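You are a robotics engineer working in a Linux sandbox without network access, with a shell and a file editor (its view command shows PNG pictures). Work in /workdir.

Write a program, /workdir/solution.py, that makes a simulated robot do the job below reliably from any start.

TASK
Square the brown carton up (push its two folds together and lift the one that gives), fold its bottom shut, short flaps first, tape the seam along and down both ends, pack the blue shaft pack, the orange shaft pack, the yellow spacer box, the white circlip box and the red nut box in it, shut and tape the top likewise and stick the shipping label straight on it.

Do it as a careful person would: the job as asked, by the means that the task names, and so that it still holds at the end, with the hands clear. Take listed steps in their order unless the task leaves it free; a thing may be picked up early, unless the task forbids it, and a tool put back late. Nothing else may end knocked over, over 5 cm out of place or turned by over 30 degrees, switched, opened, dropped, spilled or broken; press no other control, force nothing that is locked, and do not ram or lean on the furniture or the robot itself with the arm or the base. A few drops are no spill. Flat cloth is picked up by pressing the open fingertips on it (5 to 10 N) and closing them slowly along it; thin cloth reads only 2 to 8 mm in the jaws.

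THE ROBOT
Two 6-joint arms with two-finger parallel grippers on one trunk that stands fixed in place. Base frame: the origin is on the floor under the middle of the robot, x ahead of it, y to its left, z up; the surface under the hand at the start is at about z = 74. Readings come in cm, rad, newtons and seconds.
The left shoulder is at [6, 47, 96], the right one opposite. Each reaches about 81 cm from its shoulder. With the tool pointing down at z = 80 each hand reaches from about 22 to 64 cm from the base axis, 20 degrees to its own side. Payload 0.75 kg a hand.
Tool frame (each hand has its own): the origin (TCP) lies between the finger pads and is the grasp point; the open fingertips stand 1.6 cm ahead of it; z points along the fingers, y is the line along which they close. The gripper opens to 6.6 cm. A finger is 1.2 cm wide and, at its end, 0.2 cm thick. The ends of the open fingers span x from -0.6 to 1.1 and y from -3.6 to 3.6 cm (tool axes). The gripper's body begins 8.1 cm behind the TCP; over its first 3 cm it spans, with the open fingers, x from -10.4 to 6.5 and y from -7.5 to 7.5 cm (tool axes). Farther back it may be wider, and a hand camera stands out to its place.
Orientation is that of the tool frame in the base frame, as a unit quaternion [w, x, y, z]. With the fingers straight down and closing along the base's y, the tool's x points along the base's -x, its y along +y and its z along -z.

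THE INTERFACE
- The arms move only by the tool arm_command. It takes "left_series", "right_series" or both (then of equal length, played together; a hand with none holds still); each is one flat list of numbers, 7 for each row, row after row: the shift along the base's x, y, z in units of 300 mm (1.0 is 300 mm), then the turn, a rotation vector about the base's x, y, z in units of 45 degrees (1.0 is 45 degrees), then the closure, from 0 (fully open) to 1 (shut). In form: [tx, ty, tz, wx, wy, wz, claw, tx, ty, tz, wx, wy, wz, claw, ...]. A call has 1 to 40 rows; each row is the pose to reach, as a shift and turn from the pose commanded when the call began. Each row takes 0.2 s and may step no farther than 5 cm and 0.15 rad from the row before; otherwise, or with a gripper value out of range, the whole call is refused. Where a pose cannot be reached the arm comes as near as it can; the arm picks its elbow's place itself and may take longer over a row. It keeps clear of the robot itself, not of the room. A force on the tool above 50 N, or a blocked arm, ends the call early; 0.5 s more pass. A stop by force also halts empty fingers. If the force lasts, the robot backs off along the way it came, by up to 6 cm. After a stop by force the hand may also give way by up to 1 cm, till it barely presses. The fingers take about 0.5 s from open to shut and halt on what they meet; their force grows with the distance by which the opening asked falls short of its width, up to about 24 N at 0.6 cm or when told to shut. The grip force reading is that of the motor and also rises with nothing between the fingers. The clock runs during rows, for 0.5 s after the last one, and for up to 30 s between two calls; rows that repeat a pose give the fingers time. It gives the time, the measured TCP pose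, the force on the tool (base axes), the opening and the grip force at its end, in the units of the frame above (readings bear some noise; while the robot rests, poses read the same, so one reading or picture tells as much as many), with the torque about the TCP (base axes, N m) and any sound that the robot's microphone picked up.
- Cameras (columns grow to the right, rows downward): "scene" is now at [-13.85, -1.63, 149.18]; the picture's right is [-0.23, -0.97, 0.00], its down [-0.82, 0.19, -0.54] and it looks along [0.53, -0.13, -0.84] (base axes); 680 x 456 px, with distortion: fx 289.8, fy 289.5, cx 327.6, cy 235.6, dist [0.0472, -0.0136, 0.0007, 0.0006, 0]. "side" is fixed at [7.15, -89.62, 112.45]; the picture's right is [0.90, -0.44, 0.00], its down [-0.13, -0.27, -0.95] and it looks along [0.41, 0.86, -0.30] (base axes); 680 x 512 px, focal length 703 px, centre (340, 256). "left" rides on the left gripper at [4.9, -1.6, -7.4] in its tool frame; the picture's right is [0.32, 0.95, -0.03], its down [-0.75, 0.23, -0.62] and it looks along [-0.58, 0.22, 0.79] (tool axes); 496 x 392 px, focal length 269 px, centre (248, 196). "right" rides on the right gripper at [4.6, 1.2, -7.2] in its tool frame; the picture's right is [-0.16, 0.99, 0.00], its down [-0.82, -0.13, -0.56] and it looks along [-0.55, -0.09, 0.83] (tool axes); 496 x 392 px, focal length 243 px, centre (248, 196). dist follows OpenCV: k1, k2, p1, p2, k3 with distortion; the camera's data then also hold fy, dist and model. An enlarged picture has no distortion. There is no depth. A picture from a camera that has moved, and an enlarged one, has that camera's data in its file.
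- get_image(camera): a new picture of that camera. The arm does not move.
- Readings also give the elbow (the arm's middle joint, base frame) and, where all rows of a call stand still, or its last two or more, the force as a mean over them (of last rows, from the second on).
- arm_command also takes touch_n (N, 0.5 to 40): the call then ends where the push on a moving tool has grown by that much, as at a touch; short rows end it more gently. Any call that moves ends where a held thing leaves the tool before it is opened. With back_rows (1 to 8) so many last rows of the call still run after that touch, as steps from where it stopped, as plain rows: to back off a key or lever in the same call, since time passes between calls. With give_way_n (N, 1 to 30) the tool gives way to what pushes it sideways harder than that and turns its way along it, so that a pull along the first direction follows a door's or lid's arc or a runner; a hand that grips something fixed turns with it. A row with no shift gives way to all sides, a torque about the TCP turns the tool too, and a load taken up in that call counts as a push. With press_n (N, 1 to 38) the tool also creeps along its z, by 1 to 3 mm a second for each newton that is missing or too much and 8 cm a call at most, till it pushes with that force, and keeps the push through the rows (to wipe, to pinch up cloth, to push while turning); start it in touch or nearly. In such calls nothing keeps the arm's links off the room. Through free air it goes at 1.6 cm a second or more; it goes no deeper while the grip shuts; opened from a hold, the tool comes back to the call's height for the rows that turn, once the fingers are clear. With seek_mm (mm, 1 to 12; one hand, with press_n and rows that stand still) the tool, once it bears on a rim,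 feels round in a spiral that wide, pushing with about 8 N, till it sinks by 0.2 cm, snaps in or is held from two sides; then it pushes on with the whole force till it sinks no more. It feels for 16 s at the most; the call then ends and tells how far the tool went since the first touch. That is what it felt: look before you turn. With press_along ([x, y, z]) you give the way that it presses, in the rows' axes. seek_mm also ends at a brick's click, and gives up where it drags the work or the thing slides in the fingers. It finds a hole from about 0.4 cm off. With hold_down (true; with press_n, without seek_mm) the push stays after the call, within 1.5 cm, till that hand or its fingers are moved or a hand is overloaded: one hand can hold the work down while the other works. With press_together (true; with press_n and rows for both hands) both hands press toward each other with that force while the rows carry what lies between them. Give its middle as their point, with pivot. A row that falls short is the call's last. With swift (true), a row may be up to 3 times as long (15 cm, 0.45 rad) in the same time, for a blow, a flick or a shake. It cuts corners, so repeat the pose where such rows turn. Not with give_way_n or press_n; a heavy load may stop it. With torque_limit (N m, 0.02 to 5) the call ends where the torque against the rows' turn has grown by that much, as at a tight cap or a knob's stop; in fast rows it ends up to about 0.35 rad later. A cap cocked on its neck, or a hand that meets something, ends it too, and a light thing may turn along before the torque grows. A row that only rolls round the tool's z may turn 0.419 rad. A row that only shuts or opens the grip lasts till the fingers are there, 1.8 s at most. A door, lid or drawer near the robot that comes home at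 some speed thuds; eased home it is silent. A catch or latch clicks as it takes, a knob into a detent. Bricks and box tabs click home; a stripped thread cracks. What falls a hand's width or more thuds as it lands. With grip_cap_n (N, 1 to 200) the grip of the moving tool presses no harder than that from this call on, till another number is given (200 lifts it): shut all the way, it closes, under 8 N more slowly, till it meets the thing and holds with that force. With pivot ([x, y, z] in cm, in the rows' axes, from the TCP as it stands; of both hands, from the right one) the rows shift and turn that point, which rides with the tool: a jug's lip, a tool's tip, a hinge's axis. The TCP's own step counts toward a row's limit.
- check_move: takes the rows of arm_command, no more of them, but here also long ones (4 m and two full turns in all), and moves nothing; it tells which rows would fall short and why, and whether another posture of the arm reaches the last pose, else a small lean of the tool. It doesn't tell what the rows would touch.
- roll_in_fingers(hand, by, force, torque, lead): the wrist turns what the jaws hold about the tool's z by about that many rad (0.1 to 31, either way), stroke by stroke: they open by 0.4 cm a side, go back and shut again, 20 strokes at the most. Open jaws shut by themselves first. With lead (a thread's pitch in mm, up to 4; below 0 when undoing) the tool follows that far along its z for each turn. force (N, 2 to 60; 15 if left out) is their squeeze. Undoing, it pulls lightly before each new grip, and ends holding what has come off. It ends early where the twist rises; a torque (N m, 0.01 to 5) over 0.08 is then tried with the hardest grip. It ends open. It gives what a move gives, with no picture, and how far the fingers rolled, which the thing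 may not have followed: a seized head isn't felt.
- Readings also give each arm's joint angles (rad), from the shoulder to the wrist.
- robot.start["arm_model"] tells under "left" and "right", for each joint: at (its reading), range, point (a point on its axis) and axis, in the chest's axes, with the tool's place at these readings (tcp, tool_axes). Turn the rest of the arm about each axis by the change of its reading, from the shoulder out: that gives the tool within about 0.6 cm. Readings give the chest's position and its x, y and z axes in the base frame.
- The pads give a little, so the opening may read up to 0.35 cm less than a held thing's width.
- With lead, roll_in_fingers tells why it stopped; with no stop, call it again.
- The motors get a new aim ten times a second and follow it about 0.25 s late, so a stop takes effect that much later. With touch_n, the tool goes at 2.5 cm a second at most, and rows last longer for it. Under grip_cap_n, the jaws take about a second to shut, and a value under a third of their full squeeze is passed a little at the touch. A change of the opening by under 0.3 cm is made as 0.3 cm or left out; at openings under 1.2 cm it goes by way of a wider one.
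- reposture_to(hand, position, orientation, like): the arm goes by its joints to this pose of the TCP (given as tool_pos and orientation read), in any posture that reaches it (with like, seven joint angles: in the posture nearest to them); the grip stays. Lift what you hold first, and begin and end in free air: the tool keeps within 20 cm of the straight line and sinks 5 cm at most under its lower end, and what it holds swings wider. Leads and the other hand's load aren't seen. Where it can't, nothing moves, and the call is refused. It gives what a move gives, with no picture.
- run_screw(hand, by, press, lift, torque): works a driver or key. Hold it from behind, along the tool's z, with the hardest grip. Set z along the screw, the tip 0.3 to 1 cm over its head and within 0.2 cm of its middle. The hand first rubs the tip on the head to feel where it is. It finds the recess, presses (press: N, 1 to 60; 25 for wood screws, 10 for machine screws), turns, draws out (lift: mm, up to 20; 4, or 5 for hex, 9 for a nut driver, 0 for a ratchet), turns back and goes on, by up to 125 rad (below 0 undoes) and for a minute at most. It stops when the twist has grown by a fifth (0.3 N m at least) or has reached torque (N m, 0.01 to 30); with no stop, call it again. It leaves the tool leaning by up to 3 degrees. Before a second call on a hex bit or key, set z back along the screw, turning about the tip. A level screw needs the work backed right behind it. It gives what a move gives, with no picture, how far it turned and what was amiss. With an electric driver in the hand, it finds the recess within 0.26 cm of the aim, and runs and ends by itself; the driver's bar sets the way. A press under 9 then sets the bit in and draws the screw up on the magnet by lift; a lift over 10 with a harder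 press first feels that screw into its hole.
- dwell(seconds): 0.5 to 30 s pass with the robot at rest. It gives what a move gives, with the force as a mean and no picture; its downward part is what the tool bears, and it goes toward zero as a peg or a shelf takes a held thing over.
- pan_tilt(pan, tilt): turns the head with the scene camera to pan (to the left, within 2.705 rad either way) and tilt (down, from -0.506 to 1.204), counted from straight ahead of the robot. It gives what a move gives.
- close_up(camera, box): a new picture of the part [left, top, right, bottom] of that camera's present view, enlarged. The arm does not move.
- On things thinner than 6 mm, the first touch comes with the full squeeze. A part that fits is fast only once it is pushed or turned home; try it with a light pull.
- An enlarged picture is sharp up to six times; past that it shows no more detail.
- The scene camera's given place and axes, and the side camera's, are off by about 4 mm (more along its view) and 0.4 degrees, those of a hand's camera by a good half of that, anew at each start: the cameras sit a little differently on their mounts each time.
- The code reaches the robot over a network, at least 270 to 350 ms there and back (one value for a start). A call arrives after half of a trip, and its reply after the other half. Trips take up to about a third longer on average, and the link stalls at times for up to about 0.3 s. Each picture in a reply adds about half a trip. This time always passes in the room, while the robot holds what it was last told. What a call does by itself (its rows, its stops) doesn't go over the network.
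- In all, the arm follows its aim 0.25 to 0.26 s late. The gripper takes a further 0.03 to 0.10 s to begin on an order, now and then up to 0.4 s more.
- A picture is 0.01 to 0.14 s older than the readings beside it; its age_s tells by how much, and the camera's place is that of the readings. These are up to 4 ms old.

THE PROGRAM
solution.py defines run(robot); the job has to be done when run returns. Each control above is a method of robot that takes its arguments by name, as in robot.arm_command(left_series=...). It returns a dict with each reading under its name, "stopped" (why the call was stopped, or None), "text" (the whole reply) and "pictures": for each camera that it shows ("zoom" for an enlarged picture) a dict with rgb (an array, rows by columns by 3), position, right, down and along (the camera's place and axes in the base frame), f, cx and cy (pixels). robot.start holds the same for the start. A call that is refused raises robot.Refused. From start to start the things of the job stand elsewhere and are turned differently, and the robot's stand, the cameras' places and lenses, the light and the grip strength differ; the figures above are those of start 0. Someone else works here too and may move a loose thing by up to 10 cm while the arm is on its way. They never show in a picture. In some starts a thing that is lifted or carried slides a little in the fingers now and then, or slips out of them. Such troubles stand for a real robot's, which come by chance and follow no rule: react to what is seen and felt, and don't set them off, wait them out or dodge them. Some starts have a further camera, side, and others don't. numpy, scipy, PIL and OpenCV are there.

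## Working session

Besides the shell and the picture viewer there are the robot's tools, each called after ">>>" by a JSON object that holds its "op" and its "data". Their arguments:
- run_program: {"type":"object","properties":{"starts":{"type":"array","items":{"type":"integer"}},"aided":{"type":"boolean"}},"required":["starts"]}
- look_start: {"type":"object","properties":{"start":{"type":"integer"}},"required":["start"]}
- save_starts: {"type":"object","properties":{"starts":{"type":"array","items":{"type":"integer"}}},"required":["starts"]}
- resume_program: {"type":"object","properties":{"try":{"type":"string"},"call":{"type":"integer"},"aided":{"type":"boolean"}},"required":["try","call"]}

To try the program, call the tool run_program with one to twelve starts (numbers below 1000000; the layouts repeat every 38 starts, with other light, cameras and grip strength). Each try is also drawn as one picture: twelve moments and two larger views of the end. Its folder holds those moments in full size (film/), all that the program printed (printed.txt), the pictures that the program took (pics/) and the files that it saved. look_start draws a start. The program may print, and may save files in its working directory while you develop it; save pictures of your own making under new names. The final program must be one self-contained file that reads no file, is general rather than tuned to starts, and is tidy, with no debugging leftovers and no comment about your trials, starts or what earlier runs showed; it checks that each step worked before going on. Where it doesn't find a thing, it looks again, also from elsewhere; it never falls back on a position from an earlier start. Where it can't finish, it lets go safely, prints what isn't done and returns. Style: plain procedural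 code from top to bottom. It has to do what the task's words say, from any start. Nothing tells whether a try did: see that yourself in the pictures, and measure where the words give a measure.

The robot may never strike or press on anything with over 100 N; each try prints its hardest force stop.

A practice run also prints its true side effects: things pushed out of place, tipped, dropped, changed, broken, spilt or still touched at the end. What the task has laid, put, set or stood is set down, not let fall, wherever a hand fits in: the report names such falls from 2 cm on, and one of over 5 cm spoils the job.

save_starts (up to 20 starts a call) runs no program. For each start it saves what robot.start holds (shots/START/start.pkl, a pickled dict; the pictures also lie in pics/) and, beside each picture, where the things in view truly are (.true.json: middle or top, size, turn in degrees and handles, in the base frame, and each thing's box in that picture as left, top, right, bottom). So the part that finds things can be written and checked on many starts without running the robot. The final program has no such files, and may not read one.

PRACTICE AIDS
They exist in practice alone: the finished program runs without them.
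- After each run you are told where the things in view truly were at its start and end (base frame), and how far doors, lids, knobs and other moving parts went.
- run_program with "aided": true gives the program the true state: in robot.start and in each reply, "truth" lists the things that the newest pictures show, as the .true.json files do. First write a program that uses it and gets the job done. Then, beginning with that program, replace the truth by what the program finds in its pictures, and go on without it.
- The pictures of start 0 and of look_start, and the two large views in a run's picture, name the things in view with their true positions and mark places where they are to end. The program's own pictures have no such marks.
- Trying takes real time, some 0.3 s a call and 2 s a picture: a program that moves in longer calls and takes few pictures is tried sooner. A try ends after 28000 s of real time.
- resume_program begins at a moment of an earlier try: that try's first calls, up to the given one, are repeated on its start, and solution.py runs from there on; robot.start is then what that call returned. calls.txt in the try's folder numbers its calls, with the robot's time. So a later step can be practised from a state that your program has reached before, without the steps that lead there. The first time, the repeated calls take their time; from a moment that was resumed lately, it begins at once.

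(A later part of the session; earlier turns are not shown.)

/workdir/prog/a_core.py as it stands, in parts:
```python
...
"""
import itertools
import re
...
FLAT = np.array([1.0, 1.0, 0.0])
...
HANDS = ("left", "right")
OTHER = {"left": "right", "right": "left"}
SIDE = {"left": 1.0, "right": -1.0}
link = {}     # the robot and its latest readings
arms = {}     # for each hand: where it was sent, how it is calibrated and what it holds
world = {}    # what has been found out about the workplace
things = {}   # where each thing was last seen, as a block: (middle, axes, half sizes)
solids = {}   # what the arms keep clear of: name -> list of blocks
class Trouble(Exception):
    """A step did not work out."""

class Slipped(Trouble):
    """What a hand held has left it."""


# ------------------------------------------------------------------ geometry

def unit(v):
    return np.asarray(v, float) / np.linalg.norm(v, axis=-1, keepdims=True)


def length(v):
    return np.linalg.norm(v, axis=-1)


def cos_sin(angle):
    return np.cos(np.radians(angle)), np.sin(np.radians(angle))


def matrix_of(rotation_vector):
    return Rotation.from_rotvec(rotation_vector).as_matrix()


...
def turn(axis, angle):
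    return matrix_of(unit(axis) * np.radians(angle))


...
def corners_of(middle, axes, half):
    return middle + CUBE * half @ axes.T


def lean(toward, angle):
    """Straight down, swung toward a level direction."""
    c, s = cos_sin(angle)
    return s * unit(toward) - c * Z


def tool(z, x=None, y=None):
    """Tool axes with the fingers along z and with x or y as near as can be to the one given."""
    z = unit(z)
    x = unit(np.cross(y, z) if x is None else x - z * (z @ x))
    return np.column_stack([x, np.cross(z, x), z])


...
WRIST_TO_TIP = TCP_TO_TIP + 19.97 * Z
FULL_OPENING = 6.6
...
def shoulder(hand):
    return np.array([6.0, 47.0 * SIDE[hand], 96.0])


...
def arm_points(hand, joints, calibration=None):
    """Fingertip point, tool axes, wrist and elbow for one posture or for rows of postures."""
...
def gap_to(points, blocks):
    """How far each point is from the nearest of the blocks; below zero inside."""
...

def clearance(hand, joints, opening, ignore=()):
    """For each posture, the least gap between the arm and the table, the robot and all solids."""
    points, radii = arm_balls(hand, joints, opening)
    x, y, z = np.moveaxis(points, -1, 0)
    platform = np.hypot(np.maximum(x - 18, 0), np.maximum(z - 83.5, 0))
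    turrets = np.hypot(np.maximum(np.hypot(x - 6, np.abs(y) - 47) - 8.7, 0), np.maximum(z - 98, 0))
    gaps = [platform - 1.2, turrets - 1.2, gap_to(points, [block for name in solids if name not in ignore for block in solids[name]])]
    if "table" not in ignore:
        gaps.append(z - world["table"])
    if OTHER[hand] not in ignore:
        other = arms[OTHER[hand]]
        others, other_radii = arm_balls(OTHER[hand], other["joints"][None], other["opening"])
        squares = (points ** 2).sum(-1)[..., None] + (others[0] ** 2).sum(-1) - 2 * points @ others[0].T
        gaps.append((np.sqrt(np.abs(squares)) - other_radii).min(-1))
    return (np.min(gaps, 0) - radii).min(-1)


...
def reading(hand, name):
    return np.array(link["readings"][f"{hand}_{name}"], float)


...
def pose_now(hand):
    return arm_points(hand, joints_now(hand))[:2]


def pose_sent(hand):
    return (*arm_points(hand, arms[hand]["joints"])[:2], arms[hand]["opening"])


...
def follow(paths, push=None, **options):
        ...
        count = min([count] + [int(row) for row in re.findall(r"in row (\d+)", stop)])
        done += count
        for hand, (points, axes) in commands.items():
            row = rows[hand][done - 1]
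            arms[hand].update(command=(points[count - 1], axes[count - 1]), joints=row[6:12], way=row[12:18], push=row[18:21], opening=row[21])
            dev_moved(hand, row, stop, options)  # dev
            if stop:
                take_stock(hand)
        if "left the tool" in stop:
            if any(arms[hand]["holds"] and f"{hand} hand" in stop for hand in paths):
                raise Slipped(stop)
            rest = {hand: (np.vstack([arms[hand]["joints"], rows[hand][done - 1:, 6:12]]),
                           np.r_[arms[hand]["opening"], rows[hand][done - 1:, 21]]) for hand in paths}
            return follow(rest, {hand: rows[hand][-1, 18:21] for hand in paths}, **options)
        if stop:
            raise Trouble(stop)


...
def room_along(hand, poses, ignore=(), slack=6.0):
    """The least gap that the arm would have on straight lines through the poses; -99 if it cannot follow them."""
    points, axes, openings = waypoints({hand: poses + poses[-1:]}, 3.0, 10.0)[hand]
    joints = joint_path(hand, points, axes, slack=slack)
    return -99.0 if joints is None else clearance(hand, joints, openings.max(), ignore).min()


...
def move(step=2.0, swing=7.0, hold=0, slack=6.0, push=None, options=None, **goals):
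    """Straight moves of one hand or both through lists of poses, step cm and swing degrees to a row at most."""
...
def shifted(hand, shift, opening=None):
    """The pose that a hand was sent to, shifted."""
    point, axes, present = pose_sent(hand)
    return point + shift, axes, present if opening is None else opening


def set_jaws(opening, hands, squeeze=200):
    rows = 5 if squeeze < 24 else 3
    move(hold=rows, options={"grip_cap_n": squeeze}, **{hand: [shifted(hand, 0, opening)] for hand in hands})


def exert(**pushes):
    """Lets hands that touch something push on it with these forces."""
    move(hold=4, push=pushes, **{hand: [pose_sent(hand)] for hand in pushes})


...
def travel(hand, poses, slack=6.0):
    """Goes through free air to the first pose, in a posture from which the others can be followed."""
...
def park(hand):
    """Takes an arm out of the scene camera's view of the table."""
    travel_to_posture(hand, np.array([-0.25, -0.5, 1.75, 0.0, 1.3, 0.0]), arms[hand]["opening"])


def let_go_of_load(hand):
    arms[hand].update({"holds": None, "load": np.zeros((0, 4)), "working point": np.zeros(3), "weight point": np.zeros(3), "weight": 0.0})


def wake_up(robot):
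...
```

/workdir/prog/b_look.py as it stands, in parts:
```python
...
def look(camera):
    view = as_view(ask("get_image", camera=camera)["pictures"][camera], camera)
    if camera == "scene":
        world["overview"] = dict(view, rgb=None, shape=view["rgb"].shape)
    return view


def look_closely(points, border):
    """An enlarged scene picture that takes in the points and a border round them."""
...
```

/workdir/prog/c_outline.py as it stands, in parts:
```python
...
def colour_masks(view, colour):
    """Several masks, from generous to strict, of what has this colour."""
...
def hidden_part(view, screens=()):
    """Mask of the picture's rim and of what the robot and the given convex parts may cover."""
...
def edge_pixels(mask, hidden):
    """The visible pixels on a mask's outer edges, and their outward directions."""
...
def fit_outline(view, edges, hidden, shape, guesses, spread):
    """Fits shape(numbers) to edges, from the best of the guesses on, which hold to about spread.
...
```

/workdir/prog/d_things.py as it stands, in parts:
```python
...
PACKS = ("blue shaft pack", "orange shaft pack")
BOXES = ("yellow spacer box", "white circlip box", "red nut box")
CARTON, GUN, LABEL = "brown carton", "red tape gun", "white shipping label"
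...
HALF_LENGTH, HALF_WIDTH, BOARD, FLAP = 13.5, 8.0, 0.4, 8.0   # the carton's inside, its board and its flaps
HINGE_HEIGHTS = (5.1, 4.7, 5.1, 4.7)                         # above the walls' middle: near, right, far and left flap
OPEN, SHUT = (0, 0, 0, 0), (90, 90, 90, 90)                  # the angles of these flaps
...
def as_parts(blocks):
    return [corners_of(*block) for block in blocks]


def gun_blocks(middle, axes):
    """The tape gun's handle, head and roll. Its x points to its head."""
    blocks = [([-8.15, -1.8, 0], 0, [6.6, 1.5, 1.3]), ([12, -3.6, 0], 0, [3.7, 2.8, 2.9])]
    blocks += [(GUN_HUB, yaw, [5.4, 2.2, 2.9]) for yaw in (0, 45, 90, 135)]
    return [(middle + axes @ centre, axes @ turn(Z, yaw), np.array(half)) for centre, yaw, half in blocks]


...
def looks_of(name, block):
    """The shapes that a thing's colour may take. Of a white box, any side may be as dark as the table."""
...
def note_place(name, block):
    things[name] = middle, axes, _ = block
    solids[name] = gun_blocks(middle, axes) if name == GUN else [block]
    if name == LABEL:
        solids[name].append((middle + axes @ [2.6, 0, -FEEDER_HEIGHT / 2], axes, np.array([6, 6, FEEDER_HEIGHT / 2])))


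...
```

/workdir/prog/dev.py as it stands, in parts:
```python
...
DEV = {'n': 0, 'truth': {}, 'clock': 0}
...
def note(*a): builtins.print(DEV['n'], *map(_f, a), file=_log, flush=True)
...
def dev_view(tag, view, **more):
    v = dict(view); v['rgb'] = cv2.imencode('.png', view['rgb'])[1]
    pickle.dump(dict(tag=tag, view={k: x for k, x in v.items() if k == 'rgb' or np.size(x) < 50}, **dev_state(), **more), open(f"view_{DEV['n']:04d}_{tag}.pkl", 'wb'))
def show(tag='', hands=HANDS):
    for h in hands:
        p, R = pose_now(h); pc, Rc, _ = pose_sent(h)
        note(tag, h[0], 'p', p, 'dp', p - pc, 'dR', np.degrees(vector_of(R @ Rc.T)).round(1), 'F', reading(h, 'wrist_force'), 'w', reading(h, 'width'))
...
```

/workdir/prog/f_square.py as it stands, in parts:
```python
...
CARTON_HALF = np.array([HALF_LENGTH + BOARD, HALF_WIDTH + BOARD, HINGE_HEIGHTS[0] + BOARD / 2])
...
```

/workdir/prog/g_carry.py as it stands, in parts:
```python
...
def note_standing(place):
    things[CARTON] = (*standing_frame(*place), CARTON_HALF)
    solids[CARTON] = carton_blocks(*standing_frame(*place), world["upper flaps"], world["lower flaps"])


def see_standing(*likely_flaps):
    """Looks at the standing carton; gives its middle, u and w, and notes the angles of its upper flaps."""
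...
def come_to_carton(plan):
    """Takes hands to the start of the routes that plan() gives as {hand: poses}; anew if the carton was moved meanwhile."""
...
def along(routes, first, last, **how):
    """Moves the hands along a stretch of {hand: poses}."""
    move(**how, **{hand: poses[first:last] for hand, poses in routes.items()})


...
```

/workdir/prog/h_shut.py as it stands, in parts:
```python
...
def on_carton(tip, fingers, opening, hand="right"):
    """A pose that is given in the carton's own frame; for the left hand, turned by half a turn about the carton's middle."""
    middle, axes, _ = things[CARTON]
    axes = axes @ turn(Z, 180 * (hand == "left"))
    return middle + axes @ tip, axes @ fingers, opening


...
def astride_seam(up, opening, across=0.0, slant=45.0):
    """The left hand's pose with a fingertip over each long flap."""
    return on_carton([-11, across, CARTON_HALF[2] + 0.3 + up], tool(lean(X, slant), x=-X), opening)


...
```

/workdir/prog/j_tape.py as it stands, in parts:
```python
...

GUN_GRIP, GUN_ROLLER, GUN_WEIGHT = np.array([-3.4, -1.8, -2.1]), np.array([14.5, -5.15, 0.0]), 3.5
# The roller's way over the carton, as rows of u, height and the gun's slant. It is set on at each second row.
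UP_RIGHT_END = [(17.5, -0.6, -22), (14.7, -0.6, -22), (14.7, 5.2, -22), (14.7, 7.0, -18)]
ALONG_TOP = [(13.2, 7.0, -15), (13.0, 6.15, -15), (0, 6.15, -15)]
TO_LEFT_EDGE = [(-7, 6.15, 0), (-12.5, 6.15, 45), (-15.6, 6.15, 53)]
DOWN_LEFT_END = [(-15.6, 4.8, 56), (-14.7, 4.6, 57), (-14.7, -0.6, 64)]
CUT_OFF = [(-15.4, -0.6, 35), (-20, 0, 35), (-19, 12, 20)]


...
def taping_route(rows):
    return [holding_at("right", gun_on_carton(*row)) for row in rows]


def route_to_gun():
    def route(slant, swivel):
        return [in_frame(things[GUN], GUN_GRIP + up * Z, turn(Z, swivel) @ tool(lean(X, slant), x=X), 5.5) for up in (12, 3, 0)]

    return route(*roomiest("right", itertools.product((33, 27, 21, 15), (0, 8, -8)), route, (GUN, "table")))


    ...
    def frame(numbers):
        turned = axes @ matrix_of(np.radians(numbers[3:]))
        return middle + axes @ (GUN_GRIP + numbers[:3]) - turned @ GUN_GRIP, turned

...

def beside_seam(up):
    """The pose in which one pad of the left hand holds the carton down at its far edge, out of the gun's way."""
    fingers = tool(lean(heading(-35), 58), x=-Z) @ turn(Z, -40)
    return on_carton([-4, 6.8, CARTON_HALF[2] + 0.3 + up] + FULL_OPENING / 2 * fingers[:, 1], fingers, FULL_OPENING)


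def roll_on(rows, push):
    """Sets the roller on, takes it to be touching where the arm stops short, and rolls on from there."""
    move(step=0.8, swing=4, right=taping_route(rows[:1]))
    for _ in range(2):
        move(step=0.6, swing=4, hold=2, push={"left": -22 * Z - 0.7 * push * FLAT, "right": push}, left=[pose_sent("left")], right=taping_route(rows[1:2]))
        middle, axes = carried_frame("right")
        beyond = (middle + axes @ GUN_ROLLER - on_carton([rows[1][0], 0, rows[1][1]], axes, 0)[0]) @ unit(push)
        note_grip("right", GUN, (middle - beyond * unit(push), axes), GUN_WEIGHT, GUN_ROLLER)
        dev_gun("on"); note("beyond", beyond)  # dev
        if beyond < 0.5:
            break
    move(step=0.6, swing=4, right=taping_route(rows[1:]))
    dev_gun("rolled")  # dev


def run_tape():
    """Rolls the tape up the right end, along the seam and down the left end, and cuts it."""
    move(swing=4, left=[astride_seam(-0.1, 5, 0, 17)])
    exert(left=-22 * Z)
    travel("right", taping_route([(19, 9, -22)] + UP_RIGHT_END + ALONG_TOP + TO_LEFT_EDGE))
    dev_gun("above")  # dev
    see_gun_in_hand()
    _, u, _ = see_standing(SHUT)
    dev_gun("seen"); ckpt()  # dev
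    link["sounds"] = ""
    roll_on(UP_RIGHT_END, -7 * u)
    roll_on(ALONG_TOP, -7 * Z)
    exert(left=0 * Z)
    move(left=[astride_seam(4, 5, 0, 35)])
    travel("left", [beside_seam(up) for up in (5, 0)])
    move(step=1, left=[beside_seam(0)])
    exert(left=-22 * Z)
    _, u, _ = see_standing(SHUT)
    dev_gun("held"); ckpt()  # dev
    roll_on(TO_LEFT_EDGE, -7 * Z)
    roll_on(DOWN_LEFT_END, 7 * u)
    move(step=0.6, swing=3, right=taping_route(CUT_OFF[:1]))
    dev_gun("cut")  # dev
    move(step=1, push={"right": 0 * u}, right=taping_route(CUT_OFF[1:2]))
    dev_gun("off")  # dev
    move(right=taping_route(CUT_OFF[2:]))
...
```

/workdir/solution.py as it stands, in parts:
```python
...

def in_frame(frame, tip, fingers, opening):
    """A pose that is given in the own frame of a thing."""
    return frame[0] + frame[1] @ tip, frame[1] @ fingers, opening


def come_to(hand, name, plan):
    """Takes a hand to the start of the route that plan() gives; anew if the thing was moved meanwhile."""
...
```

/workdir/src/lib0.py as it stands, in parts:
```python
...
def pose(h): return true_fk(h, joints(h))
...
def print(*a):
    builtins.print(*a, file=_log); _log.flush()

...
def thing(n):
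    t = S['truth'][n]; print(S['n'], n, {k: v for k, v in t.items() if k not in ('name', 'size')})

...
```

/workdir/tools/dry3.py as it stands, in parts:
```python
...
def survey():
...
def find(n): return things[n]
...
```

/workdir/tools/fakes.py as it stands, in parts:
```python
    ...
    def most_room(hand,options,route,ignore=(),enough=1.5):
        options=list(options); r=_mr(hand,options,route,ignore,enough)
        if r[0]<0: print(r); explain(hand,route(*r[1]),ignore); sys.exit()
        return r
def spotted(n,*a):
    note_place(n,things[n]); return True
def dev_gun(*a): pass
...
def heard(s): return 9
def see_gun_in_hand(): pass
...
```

View /workdir/v/a.png

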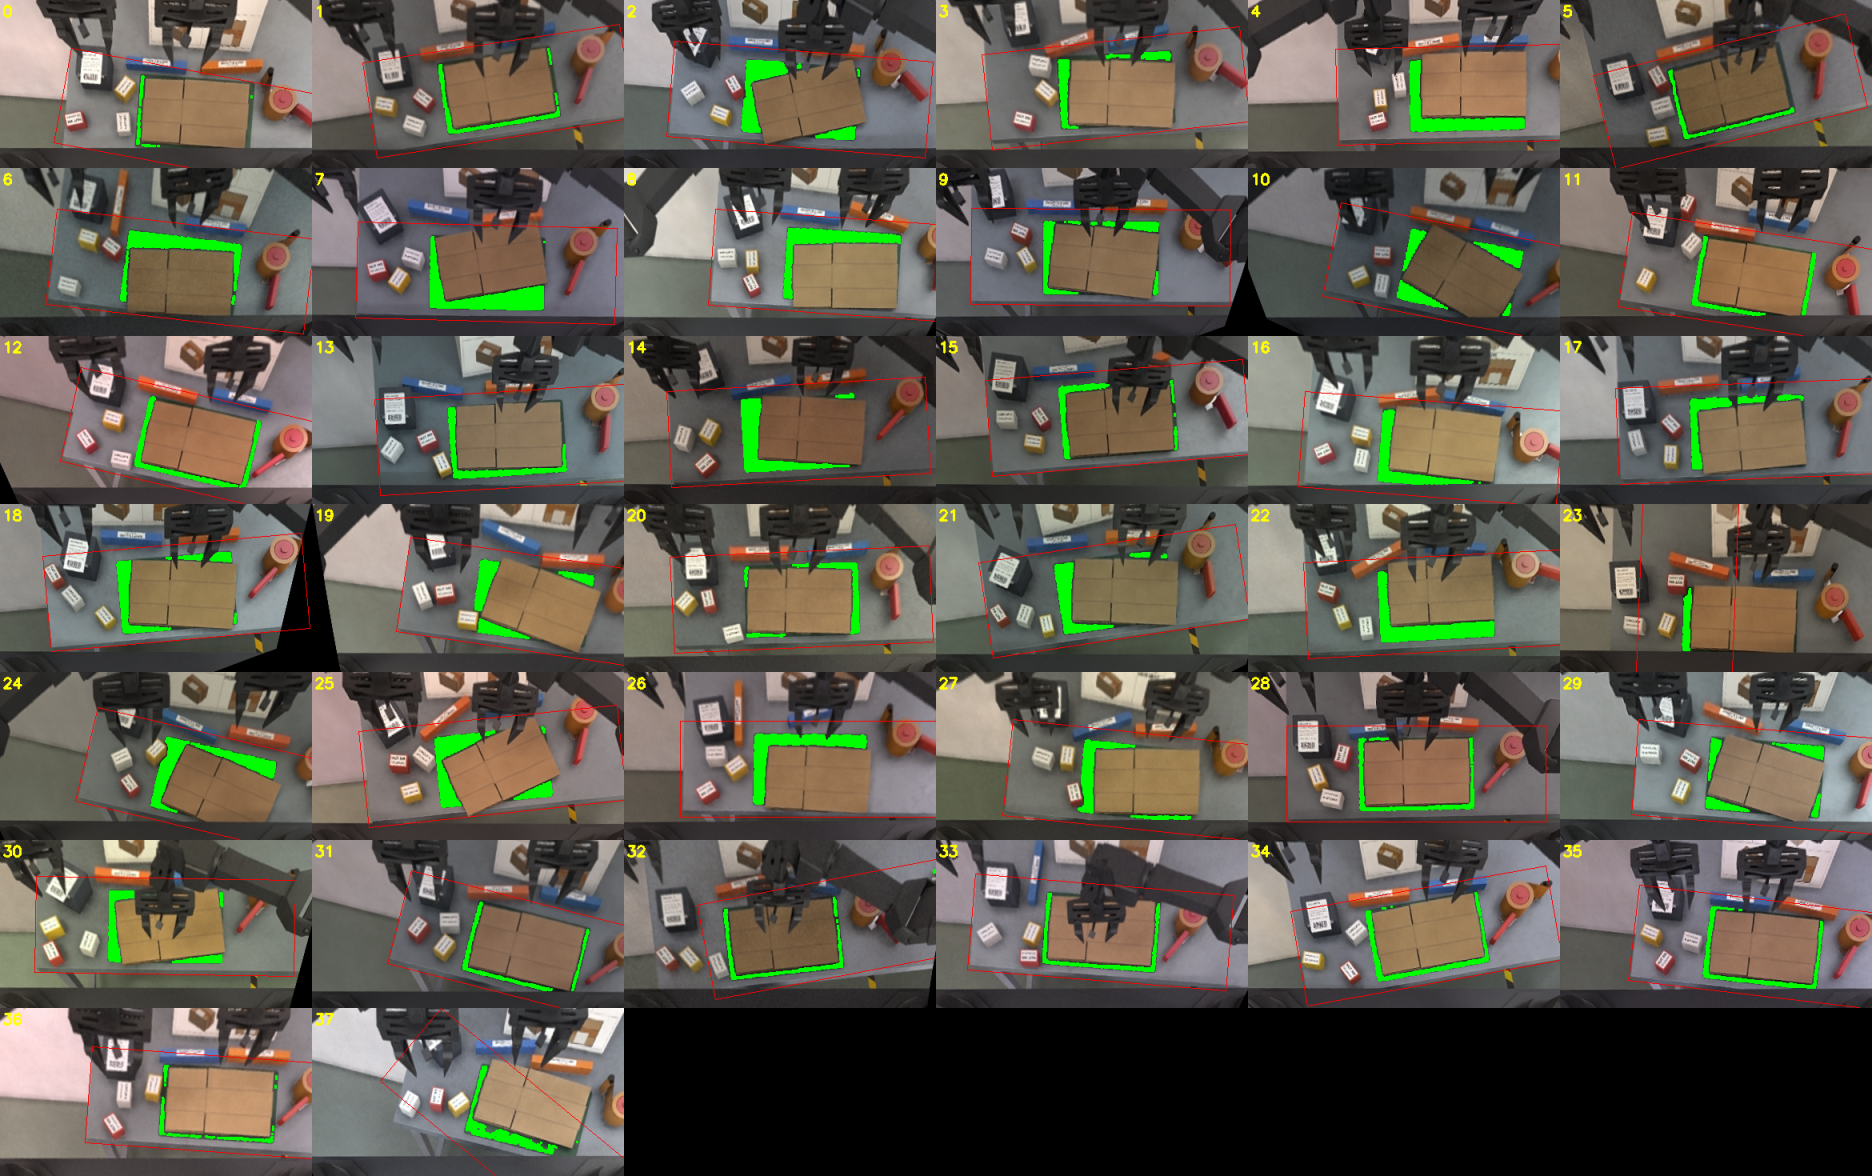

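```bash
cd /workdir && cat > prog/i_take.py <<'E'
# ------------------------------------------------------------------ taking things and setting them down

GUN_GRIP, GUN_ROLLER, GUN_HANDLE = np.array([-3.4, -1.8, -2.1]), np.array([14.5, -5.15, 0.0]), 2.4
WEIGHTS = {**dict.fromkeys(PACKS, 5.0), **dict.fromkeys(BOXES, 1.5), GUN: 3.5, LABEL: 0.0}
SQUEEZES = {**dict.fromkeys(PACKS, 20), **dict.fromkeys(BOXES, 12), GUN: 200}


def check_unmoved(hand, name):
    """Looks at a thing from the hand that is about to take it."""
    before = corners_of(*things[name])
    if not spotted(name, look(hand), 0.35):
        spotted(name, look_closely(before, 14), 0.35)
    if cKDTree(before).query(corners_of(*things[name]))[0].max() > 1.8:
        raise Trouble(f"the {name} was moved")


def gripped(hand, name):
    width = GUN_HANDLE if name == GUN else 2 * things[name][2][1]
    return -1.0 < reading(hand, "width") - width < 1.4


def balls_of(blocks):
    """Rows of x, y, z and radius of balls that fill the blocks."""
    return np.array([[*(middle + way * axes[:, 0]), length(half[1:])] for middle, axes, half in blocks
                     for way in np.linspace(-1, 1, int(half[0] / half[1]) + 1) * (half[0] - half[1])])


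def note_grip(hand, name, frame):
    """Notes that a hand holds a thing whose middle and axes are now as the frame gives them."""
    (tip, fingers), (middle, axes) = pose_now(hand), frame[:2]
    balls = balls_of(gun_blocks(middle, axes) if name == GUN else [(middle, axes, things[name][2])])
    balls[:, :3] = (balls[:, :3] - tip) @ fingers
    arms[hand].update({"holds": name, "grip": ((tip - middle) @ axes, axes.T @ fingers), "load": balls, "weight": WEIGHTS[name],
                       "weight point": (middle - tip) @ fingers, "working point": (middle + axes @ GUN_ROLLER * (name == GUN) - tip) @ fingers})
    solids.pop(name, None)


def close_on(hand, name):
    """Shuts the jaws on a thing, which squares itself up between them."""
    if pose_now(hand)[0][2] > pose_sent(hand)[0][2] + 0.8:
        raise Trouble(f"the fingers do not get round the {name}")
    set_jaws(0, [hand], SQUEEZES[name])
    show("grip " + name, [hand])  # dev
    if not gripped(hand, name):
        raise Trouble(f"the {name} is not in the jaws")
    (tip, fingers), (middle, axes, _) = pose_now(hand), things[name]
    squared = matrix_of(np.cross(axes[:, 1], fingers[:, 1]) * np.sign(axes[:, 1] @ fingers[:, 1])) @ axes
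    offset = (tip - middle) @ axes * [1, 0, 1] + GUN_GRIP * Y * (name == GUN)
    note_grip(hand, name, (tip - squared @ offset, squared))


def take(hand, name, route):
    """Takes a thing and lifts it. route() gives the poses that lead to the grip, from where the thing was last seen."""
    travel(hand, route())
    check_unmoved(hand, name)
    move(**{hand: route()[1:2]})
    move(step=0.7, hold=1, **{hand: route()[2:]})
    close_on(hand, name)
    move(step=0.8, **{hand: [shifted(hand, (10 if name == GUN else 5) * Z)]})
    show("lifted", [hand])  # dev
    if not gripped(hand, name):
        raise Trouble(f"the {name} has slipped out")


def holding_at(hand, frame):
    """The pose that brings what a hand holds to this middle and these axes."""
    return in_frame(frame, *arms[hand]["grip"], arms[hand]["opening"])


def carried_frame(hand):
    (tip, fingers), (offset, grip) = pose_now(hand), arms[hand]["grip"]
    return tip - fingers @ grip.T @ offset, fingers @ grip.T


def see_in_hand(hand):
    """Corrects the noted grip by a picture, since a thing may slide or swing between the pads."""
    name, (middle, axes), grip = arms[hand]["holds"], carried_frame(hand), arms[hand]["grip"][0]
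    if not gripped(hand, name):
        raise Trouble(f"the {name} has slipped out")

    def block(numbers):
        turned = axes @ matrix_of(np.radians(numbers[3:]))
        return middle + axes @ (grip + numbers[:3]) - turned @ grip, turned, things[name][2]

    def shape(numbers):
        return looks_of(name, block(numbers))[0]

    guesses = [np.array([0, 0, 0, 0, swing, 0]) for swing in (0, 6, -6, 12, -12, 18, -18, 25, -25, 33, -33)]
    view = look_closely(np.vstack(shape(guesses[0])), 5)
    hidden = hidden_part(view, as_parts(solids[CARTON]) if middle[2] < things[CARTON][0][2] + 5 else ())
    numbers, agreement, seen = max((fit_outline(view, edge_pixels(mask, hidden), hidden, shape, guesses, np.array([0.6, 0.15, 0.6, 3, 8, 0.5]))
                                    for mask in colour_masks(view, name.split()[0])), key=lambda fit: fit[1] * fit[2])
    dev_view("held", view, parts=shape(numbers)); note("in hand", name, numbers, agreement, seen, dev_off(name, block(numbers)))  # dev
    if agreement > 0.65 and seen > 0.25:
        note_grip(hand, name, block(numbers))


def put_down(hand, frame):
    """Sets what a hand holds on the table, with this middle and these axes."""
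    name, (middle, axes) = arms[hand]["holds"], frame[:2]
    route = [holding_at(hand, (middle + up * Z, axes)) for up in (10 if name == GUN else 5, 3, 0)]
    travel(hand, route)
    move(step=1, **{hand: route[1:2]})
    move(step=0.5, hold=1, **{hand: route[2:]})
    release(hand, FULL_OPENING)
    note_place(name, (middle, axes, things[name][2]))
    move(step=1.2, **{hand: [shifted(hand, 7 * unit(Z - pose_sent(hand)[1][:, 2]))]})


def release(hand, opening):
    let_go_of_load(hand)
    move(hold=1, **{hand: [pose_sent(hand)]})
    set_jaws(opening, [hand])
E
python3 - <<'E'
s=open('/workdir/prog/a_core.py').read()
s=s.replace('''class Slipped(Trouble):
    """What a hand held has left it."""


''','')
s=s.replace('''        if "left the tool" in stop:
            if any(arms[hand]["holds"] and f"{hand} hand" in stop for hand in paths):
                raise Slipped(stop)
''','''        if "left the tool" in stop and not any(arms[hand]["holds"] and f"{hand} hand" in stop for hand in paths):
''')
s=s.replace('''def lean(toward, angle):''','''def in_frame(frame, tip, fingers, opening):
    """A pose that is given in the own frame of a thing."""
    return frame[0] + frame[1] @ tip, frame[1] @ fingers, opening


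def lean(toward, angle):''')
s=s.replace('''    return (np.min(gaps, 0) - radii).min(-1)
''','''    return np.minimum((np.min(gaps, 0) - radii).min(-1), strength_to_spare(hand, *arm_points(hand, joints)[:2], arms[hand]["weight"]))
''')
s=s.replace('''def clearance(hand,''','''def strength_to_spare(hand, tips, axes, weight):
    """The shoulder cannot hold a heavy load far out. This counts as a gap, which shrinks toward that limit."""
    lever = length((tips - 0.75 * axes @ WRIST_TO_TIP - shoulder(hand)) * FLAT)
    return 2.5 * (77 - 4 * weight - lever)


def clearance(hand,''')
open('/workdir/prog/a_core.py','w').write(s)

s=open('/workdir/prog/j_tape.py').read()
s=s.replace("GUN_GRIP, GUN_ROLLER, GUN_WEIGHT = np.array([-3.4, -1.8, -2.1]), np.array([14.5, -5.15, 0.0]), 3.5\n","")
s=s.replace("CUT_OFF = [(-15.4, -0.6, 35), (-20, 0, 35), (-19, 12, 20)]","CUT_OFF = [(-15.4, -0.6, 35), (-20, 0, 35), (-19, 12, 20)]\nWHOLE_STRIP = 13   # the tape is heard to rip off its roll once for every 3 cm that are laid")
a=s.index("def route_to_gun"); b=s.index("def beside_seam")
s=s[:a]+'''def route_to_gun(slant, swivel):
    return [in_frame(things[GUN], GUN_GRIP + up * Z, turn(Z, swivel) @ tool(lean(X, slant), x=X), 5.5) for up in (10, 3, 0)]


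def gun_grip_choice():
    return most_room("right", itertools.product((33, 27, 21, 15), (0, 8, -8)), route_to_gun, (GUN, "table", "left"))


'''+s[b:]
a=s.index("def roll_on")
s=s[:a]+'''def roll_on(rows, push):
    """Sets the roller on, takes it to be touching where the arm stops short, and rolls on from there."""
    move(step=0.8, swing=4, right=taping_route(rows[:1]))
    for _ in range(2):
        move(step=0.6, swing=4, hold=2, push={"left": -22 * Z - 0.7 * push * FLAT, "right": push},
             left=[pose_sent("left")], right=taping_route(rows[1:2]))
        middle, axes = carried_frame("right")
        beyond = (middle + axes @ GUN_ROLLER - on_carton([rows[1][0], 0, rows[1][1]], axes, 0)[0]) @ unit(push)
        note_grip("right", GUN, (middle - beyond * unit(push), axes))
        dev_gun("on %.2f" % beyond)  # dev
        if beyond < 0.5:
            break
    move(step=0.6, swing=4, right=taping_route(rows[1:]))
    dev_gun("rolled")  # dev


def run_tape():
    """Rolls the tape up the right end, along the seam and down the left end, and cuts it."""
    move(swing=4, left=[astride_seam(-0.1, 5, 0, 17)])
    exert(left=-22 * Z)
    travel("right", taping_route([(19, 9, -22)] + UP_RIGHT_END + ALONG_TOP + TO_LEFT_EDGE))
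    see_in_hand("right")
    _, u, _ = see_standing(SHUT)
    dev_gun("seen")  # dev
    link["sounds"] = ""
    move(right=taping_route(UP_RIGHT_END[:1]))
    roll_on(UP_RIGHT_END, -7 * u)
    roll_on(ALONG_TOP, -7 * Z)
    exert(left=0 * Z)
    move(left=[astride_seam(4, 5, 0, 35)])
    travel("left", [beside_seam(up) for up in (4, 0)])
    move(step=1, left=[beside_seam(0)])
    exert(left=-22 * Z)
    see_in_hand("right")
    _, u, _ = see_standing(SHUT)
    roll_on(TO_LEFT_EDGE, -7 * Z)
    roll_on(DOWN_LEFT_END, 7 * u)
    move(step=0.6, swing=3, right=taping_route(CUT_OFF[:1]))
    move(step=1, push={"left": -22 * Z, "right": 0 * Z}, left=[pose_sent("left")], right=taping_route(CUT_OFF[1:2]))
    move(right=taping_route(CUT_OFF[2:]))
    exert(left=0 * Z)
    move(left=[beside_seam(4)])
    park("left")
    note("TAPE", heard("rip"), heard("snap"))  # dev


def tape_seam():
    find(GUN)
    _, grip = gun_grip_choice()
    take("right", GUN, lambda: route_to_gun(*grip))
    run_tape()
    put_down("right", things[GUN])
    park("right")
    see_standing(SHUT)
'''
open('/workdir/prog/j_tape.py','w').write(s)
E
cat >> prog/dev.py <<'E'
def dev_off(name, block):
    t = DEV['truth'].get(name.replace('white ship', 'ship'))
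    return ('off', (block[0] - t['centre'] - DEV['gauge']) @ block[1]) if t and t['n'] == DEV['n'] else ''
def dev_inside(hand):
    dev_view('inside', look(hand)); M, B, _ = things[CARTON]
    note('inside', [(n.split()[0], (t['centre'] + DEV['gauge'] - M) @ B, t['yaw'], t.get('tilt')) for n in PACKS + BOXES + ('shipping label',) for t in [DEV['truth'].get(n)] if t and t['n'] == DEV['n'] and length(t['centre'] - M) < 16])
E
cat > prog/l_pack.py <<'E'
# ------------------------------------------------------------------ packing

FLOOR = BOARD / 2 - HINGE_HEIGHTS[1]
# Where things go in the carton, as u, w and the height that they rest on: the packs side by side, the boxes in a row on them.
PACK_SLOTS = [(0, across, FLOOR) for across in (2.3, -2.3)]
BOX_SLOTS = [(way, 0, FLOOR + 2.8) for way in (8.7, -8.7, 0)]


def inside_flap(hand, outward, angle, up=0.0):
    """A pose with the fingertips on the inside of a flap that leans out by this angle."""
    c, s = cos_sin(angle)
    return on_carton(outward * (CARTON_HALF - 0.9 + 6 * s) + (4.9 + 6 * c + up) * Z, tool(lean(-X, 35), x=X), 0, hand)


def splay_flaps():
    """Bends the upper flaps outward, opposite ones at once, to give a hand room between them."""
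    see_standing()
    rows = [(X, -30, 5)] + [(outward, angle) for outward in (X, -Y) for angle in (-25, 0, 20, 36, 37, 36, 10, -25)] + [(-Y, -25, 5)]
    routes = come_to_carton(lambda: {hand: [inside_flap(hand, *row) for row in rows] for hand in HANDS})
    along(routes, 1, None, step=0.9)
    for hand in HANDS:
        park(hand)
    see_standing((-15, -15, -15, -15), OPEN)
    if max(world["upper flaps"][::2]) > -4:
        raise Trouble("the flaps do not stay apart")


def around(block, end, slant, sideways, back=0.0, offset=0.0, play=2.4):
    """A pose with a finger on each side of a pack or box. The hand leans by slant along it and by sideways across it."""
    half = block[2]
    opening = min(2 * half[1] + play, FULL_OPENING)
    fingers = turn(Z, end) @ turn(X, sideways) @ tool(lean(X, slant), x=-X)
    lowest = 0.55 + opening / 2 * abs(cos_sin(sideways)[1]) + 0.6 * abs(cos_sin(slant)[1])
    depth = 0.4 + min(half[2] - lowest, 0.8)
    return in_frame(block, [offset, 0, 0.4] - (depth / fingers[2, 2] + back) * fingers[:, 2], fingers, opening)


def route_around(block, grip, offset=0.0):
    return [around(block, *grip, back, offset, play) for back, play in ((10, 2.4), (3.5, 2.4), (0, 2.4), (0, 0.8))]


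def room_to_grip(hand, name, block, grip):
    """How much room a hand has to take a pack or box that lies like this block."""
    route = route_around(block, grip)
    strength = strength_to_spare(hand, *route[-1][:2], WEIGHTS[name])
    lifted = around((block[0] + 5 * Z, *block[1:]), *grip)
    return strength if strength < 0 else min(strength, room_along(hand, route + [lifted], (name, "table", *HANDS)))


def grips_for(name):
    """Ways to take a pack or box, as end, slant and sideways; the most upright first."""
    sideways = (0, 7, -7, 13, -13) + ((20, -20) if name in BOXES else ())
    return sorted(itertools.product((0, 180), range(-32, 33, 8), sideways), key=lambda grip: abs(grip[1]) + 3 * abs(grip[2]))


def over_slot(hand, name, slot, slant, carried_at, up=0.0, opening=0.0):
    """The pose that holds a thing, whose middle is at carried_at in the tool's axes, in a slot. The hand leans to the carton's middle."""
    inward = SIDE[hand] * X
    fingers = turn(X, 5.8 * slot[1]) @ tool(lean(inward, slant), x=-inward)
    return on_carton(slot + (things[name][2][2] + 0.3 + up) * Z - fingers @ carried_at, fingers, opening)


def packing_plan(name, block, slots):
    """The best hand, grip, slot and slant in the carton for a thing that lies like this block, or None."""
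    @functools.cache
    def room_at_table(hand, grip):
        return room_to_grip(hand, name, block, grip)

    @functools.cache
    def room_in_carton(hand, slot, slant):
        route = [over_slot(hand, name, slot, slant, -0.7 * Z, up, 2 * block[2][1] + 1) for up in (15 - slot[2], 0)]
        return min(room_along(hand, route, ("table", *HANDS)), strength_to_spare(hand, *route[-1][:2], WEIGHTS[name]))

    def awkwardness(hand, grip, slot, slant):
        roll = 5.8 * slot[1] * SIDE[hand] - grip[2]
        return abs(grip[1]) + 3 * abs(grip[2]) + abs(roll) + 5 * abs(slant - grip[1]) + 40 * slots.index(slot) * (name in BOXES)

    plans = sorted(((hand, grip, slot, grip[1] + pitch) for hand in HANDS for grip in grips_for(name) for slot in slots
                    for pitch in (0, -8, 8, -16)), key=lambda plan: awkwardness(*plan))
    for least in (1.0, 0.2):
        for hand, grip, slot, slant in plans:
            if room_at_table(hand, grip) > least and room_in_carton(hand, slot, slant) > least / 2 - 0.2:
                return hand, grip, slot, slant
    return None


def drawn(block, end, swing, pull, lift=0.0):
    """Where a pack lies when one end (1 or -1) is swung round the other, pulled and lifted."""
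    middle, axes, half = block
    turned = axes @ turn(Z, swing) @ turn(Y, -end * np.degrees(lift / (2 * half[0])))
    return middle + end * ((half[0] + pull) * turned[:, 0] - half[0] * axes[:, 0]), turned, half


def drawing_route(name, end, swing, pull, grip):
    """Poses that take a pack near one end and draw it over the table."""
    offset = end * (things[name][2][0] - 2)
    steps = [(t, 1.0, grip[2] * (1 - 0.6 * t), 0) for t in np.linspace(0, 1, 6)] + [(1, 0, 0.4 * grip[2], back) for back in (0, 0.3, 6)]
    return route_around(things[name], grip, offset) + [around(drawn(things[name], end, t * swing, t * pull, lift), *grip[:2], sideways, back, offset, 0.8)
                                                       for t, lift, sideways, back in steps]


def outline_of(block):
    middle, axes, half = block
    return middle + np.array([[x, y, 0] for x in np.linspace(-1, 1, 2 + int(half[0])) for y in (-1, 0, 1)]) * half @ axes.T


def gap_to_others(name, blocks):
    return gap_to(np.vstack([outline_of(block) for block in blocks]), [block for other in solids if other != name for block in solids[other]]).min()


def drawing_plan(name, slots):
    """The hand, end, swing, pull and grip that bring a pack to where it can be lifted, or else as near to a shoulder as may be."""
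    block, plans = things[name], []
    grips = sorted(itertools.product((0, 180), (0, 12, 24, 36), range(-36, 37, 9)), key=lambda grip: abs(grip[1]) + 3 * abs(grip[2]))
    for hand, end, swing, pull in itertools.product(HANDS, (1, -1), range(-70, 71, 10), (0, 4, 8, 12)):
        start, goal = (length((point - shoulder(hand)) * FLAT) for point in (block[0] + 10 * end * block[1][:, 0], drawn(block, end, swing, pull)[0]))
        if start < 72 and goal < 68 and gap_to_others(name, [drawn(block, end, t * swing, t * pull) for t in (0.3, 0.55, 0.8, 1)]) > 1:
            plans.append((abs(swing) / 6 + pull + 2 * max(start - 60, 0) + 5 * max(goal - 58, 0), hand, end, swing, pull))
    for liftable in (True, False):
        for _, hand, end, swing, pull in sorted(plans)[:40]:
            if (swing or pull) and (not liftable or packing_plan(name, drawn(block, end, swing, pull), slots)):
                room, grip = most_room(hand, grips, lambda *grip: drawing_route(name, end, swing, pull, grip), (name, "table", *HANDS), 1.0)
                if room > 0.2:
                    return hand, end, swing, pull, grip
    raise Trouble(f"the {name} is out of reach")


def draw_nearer(name, slots):
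    """A pack is too heavy to lift at arm's length, so it is first drawn nearer by one end."""
    hand, *plan = drawing_plan(name, slots)
    note("draw", name, hand, plan)  # dev
    park(OTHER[hand])
    travel(hand, drawing_route(name, *plan))
    check_unmoved(hand, name)
    route = drawing_route(name, *plan)
    move(step=0.9, hold=1, **{hand: route[1:4]})
    set_jaws(0, [hand], SQUEEZES[name])
    show("end grip", [hand])  # dev
    move(step=0.4, hold=1, push={hand: WEIGHTS[name] / 2 * Z}, **{hand: [(*route[4][:2], 0)]})
    move(step=0.8, swing=3, **{hand: [(*pose[:2], 0) for pose in route[5:-3]]})
    show("drawn", [hand])  # dev
    move(step=0.4, push={hand: 0 * Z}, **{hand: [(*route[-3][:2], 0)]})
    move(hold=3, **{hand: [(*route[-2][:2], 5.5)]})
    move(**{hand: [(*route[-1][:2], 5.5)]})
    note_place(name, drawn(things[name], *plan[:3]))
    spotted(name, look(hand), 0.35)


def pack(name, slots):
    """Puts a pack or box into one of the free slots."""
    see_standing()
    find(name)
    for _ in range(3):
        plan = packing_plan(name, things[name], slots)
        if plan or name in BOXES:
            break
        draw_nearer(name, slots)
    if not plan:
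        raise Trouble(f"no hand can bring the {name} to the carton")
    hand, grip, slot, slant = plan
    note("plan", name, plan)  # dev
    park(OTHER[hand])
    take(hand, name, lambda: route_around(things[name], grip))

    def route(*heights):
        return [over_slot(hand, name, slot, slant, arms[hand]["weight point"], up) for up in heights]

    top = 15 - slot[2] + things[name][2][0] * abs(cos_sin(slant - grip[1])[1])
    travel(hand, route(top, 0))
    see_in_hand(hand)
    see_standing()
    move(step=1, hold=1, **{hand: route(top, 2)})
    down = route(0)
    move(step=0.4, hold=1, **{hand: down})
    show("down", [hand]); dev_inside(hand)  # dev
    if pose_now(hand)[0][2] > down[0][0][2] + 1 or not gripped(hand, name):
        raise Trouble(f"the {name} does not get down into the carton")
    release(hand, min(2 * things[name][2][1] + 1.2, FULL_OPENING))
    slots.remove(slot)
    move(step=1.2, **{hand: [shifted(hand, top * Z)]})
    dev_inside(hand)  # dev
    park(hand)
E
sed -i 's/^import itertools/import functools\nimport itertools/' prog/a_core.py
cat > tools/fakes2.py <<'E'
E
sed -i 's/^def see_gun_in_hand(): pass/def see_in_hand(h): pass\ndef dev_inside(h): pass/' tools/fakes.py; rm tools/fakes2.py
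cat > /tmp/p.py <<'E'
def job(robot):
    wake_up(robot); survey(); world['lower flaps']=SHUT; note_standing(np.array([36,-4,-90]))
    for n in BOXES:
        if things[n][0][1]<19 and things[n][0][0]<50: solids.pop(n)
    splay_flaps()
    for names,slots in ((PACKS,list(PACK_SLOTS)),(BOXES,list(BOX_SLOTS))):
        for n in names:
            if n in solids: pack(n,slots)
E
V='UNREACH|no way|plan|draw' python3 tools/dry3.py /tmp/p.py 2 0 1 | cut -c1-200
```

```text
   draw blue shaft pack left (-1 40 8 (180 0 -27))
   plan blue shaft pack (left (0 24 -7) (0 -2.30 -4.50) 24)
   plan orange shaft pack (right (180 24 -13) (0 2.30 -4.50) 24)
   plan yellow spacer box (left (180 -8 0) (-8.70 0 -1.70) -8)
   plan white circlip box (left (0 16 0) (0 0 -1.70) 16)
2 ok 228 74 2.1
   draw blue shaft pack right (1 0 4 (180 24 9))
   draw blue shaft pack right (1 10 0 (180 36 0))
   draw blue shaft pack right (1 -10 0 (180 36 0))
0 TROUBLE no hand can bring the blue shaft pack to the carton ['job:8', 'pack:159']
   draw blue shaft pack right (1 -50 0 (0 0 27))
   plan blue shaft pack (right (0 -8 0) (0 2.30 -4.50) -8)
   draw orange shaft pack left (-1 20 4 (0 0 18))
   plan orange shaft pack (left (0 32 0) (0 -2.30 -4.50) 32)
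   plan yellow spacer box (left (0 32 7) (8.70 0 -1.70) 40)
   plan white circlip box (left (180 -8 0) (-8.70 0 -1.70) -8)
1 ok 244 84 3.8
```

```bash
cd /workdir && cat > /tmp/p2.py <<'E'
def job(robot):
    wake_up(robot); survey(); world['lower flaps']=SHUT; world['upper flaps']=(-14,)*4
    for n in BOXES: solids.pop(n,0)
    for P in ((36,-4,-90),(35,0,-90),(34,-2,-100),(34,-8,-90)):
        note_standing(np.array(P)); print(P)
        for n,slots,hs in ((PACKS[0],PACK_SLOTS,HANDS),(BOXES[0],BOX_SLOTS,HANDS[:1])):
            for h in hs:
                for slot in slots:
                    o=''
                    for slant in range(-32,49,8):
                        route=[over_slot(h,n,slot,slant,-0.7*Z,up,2*things[n][2][1]+1) for up in (15-slot[2],0)]
                        r=min(room_along(h,route,('table',*HANDS)),strength_to_spare(h,*route[-1][:2],WEIGHTS[n])); o+='%5.1f'%r if r>-9 else '    -'
                    print(h[0],'%4.1f %4.1f'%slot[:2],o)
E
python3 tools/dry3.py /tmp/p2.py 2
```

```text
(36, -4, -90)
l  0.0  2.3     -    -    -    -    -  0.4  0.6  0.6  0.3 -1.5 -3.4
l  0.0 -2.3     -    -    -    -    -    -  0.6  0.6  0.3 -1.5 -3.4
r  0.0  2.3     -    - -1.5  0.3  0.6  0.6  0.6  0.6  0.3 -1.5 -3.4
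r  0.0 -2.3     -    -    -    -  0.6  0.6  0.6  0.6  0.3 -1.5 -3.4
l  8.7  0.0     -    -    -    -    -    -    -    -    -  0.9  0.6
l -8.7  0.0     -    -    -  1.1 -0.3 -1.6 -1.4 -2.1 -3.0 -1.5 -2.4
l  0.0  0.0     -    -    -    -    -    -  1.5  1.3  1.1  0.8 -1.7
(35, 0, -90)
l  0.0  2.3     -    -    -    -  0.6  0.6  0.6  0.6  0.3 -1.5 -3.4
l  0.0 -2.3     -    -    -    -    -  0.6  0.6  0.6  0.3 -1.5 -3.4
r  0.0  2.3     -    -    -    -  0.6  0.6  0.6  0.6  0.3 -1.5 -3.4
r  0.0 -2.3     -    -    -    -    -  0.6  0.6  0.6  0.3 -1.5 -3.4
l  8.7  0.0     -    -    -    -    -    -    -  1.3  1.1  0.9  0.6
l -8.7  0.0     -  1.3  1.5  1.1 -0.3 -1.6 -1.4 -2.1 -3.0 -1.5 -2.4
l  0.0  0.0     -    -    -    -  1.7  1.6  1.5  1.3  1.1  0.8 -1.7
(34, -2, -100)
l  0.0  2.3     -    -    -    -  0.6  0.6  0.6  0.6  0.3 -1.5 -3.4
l  0.0 -2.3     -    -    -    -    -  0.6  0.6  0.6  0.3 -1.5 -3.4
r  0.0  2.3     -    -    -  0.3  0.6  0.6  0.6  0.6  0.3 -1.5 -3.4
r  0.0 -2.3     -    -    -    -  0.6  0.6  0.6  0.6  0.3 -1.5 -3.4
l  8.7  0.0     -    -    -    -    -    -    -    -  1.1  0.9  0.6
l -8.7  0.0     -    -  1.5  1.1 -0.3 -1.6 -1.4 -2.1 -3.0 -1.5 -2.4
l  0.0  0.0     -    -    -    -    -  1.6  1.5  1.3  1.1  0.8 -1.7
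(34, -8, -90)
l  0.0  2.3     -    -    -    -    -    - -1.4  0.6  0.3 -1.5 -3.4
l  0.0 -2.3     -    -    -    -    -    -    -  0.4  0.3 -1.5 -3.4
r  0.0  2.3  -3.1 -3.1 -1.5  0.3  0.6  0.6  0.6  0.6  0.3 -1.5 -3.4
r  0.0 -2.3     - -3.1 -1.5  0.3  0.6  0.6  0.6  0.6  0.3 -1.5 -3.4
l  8.7  0.0     -    -    -    -    -    -    -    -    -    -  0.6
l -8.7  0.0     -    -    -    - -0.3 -1.6 -1.4 -2.1 -3.0 -1.5 -2.4
l  0.0  0.0     -    -    -    -    -    -    -  1.3  1.1  0.8 -1.7
2 ok 8 5 0.4
```

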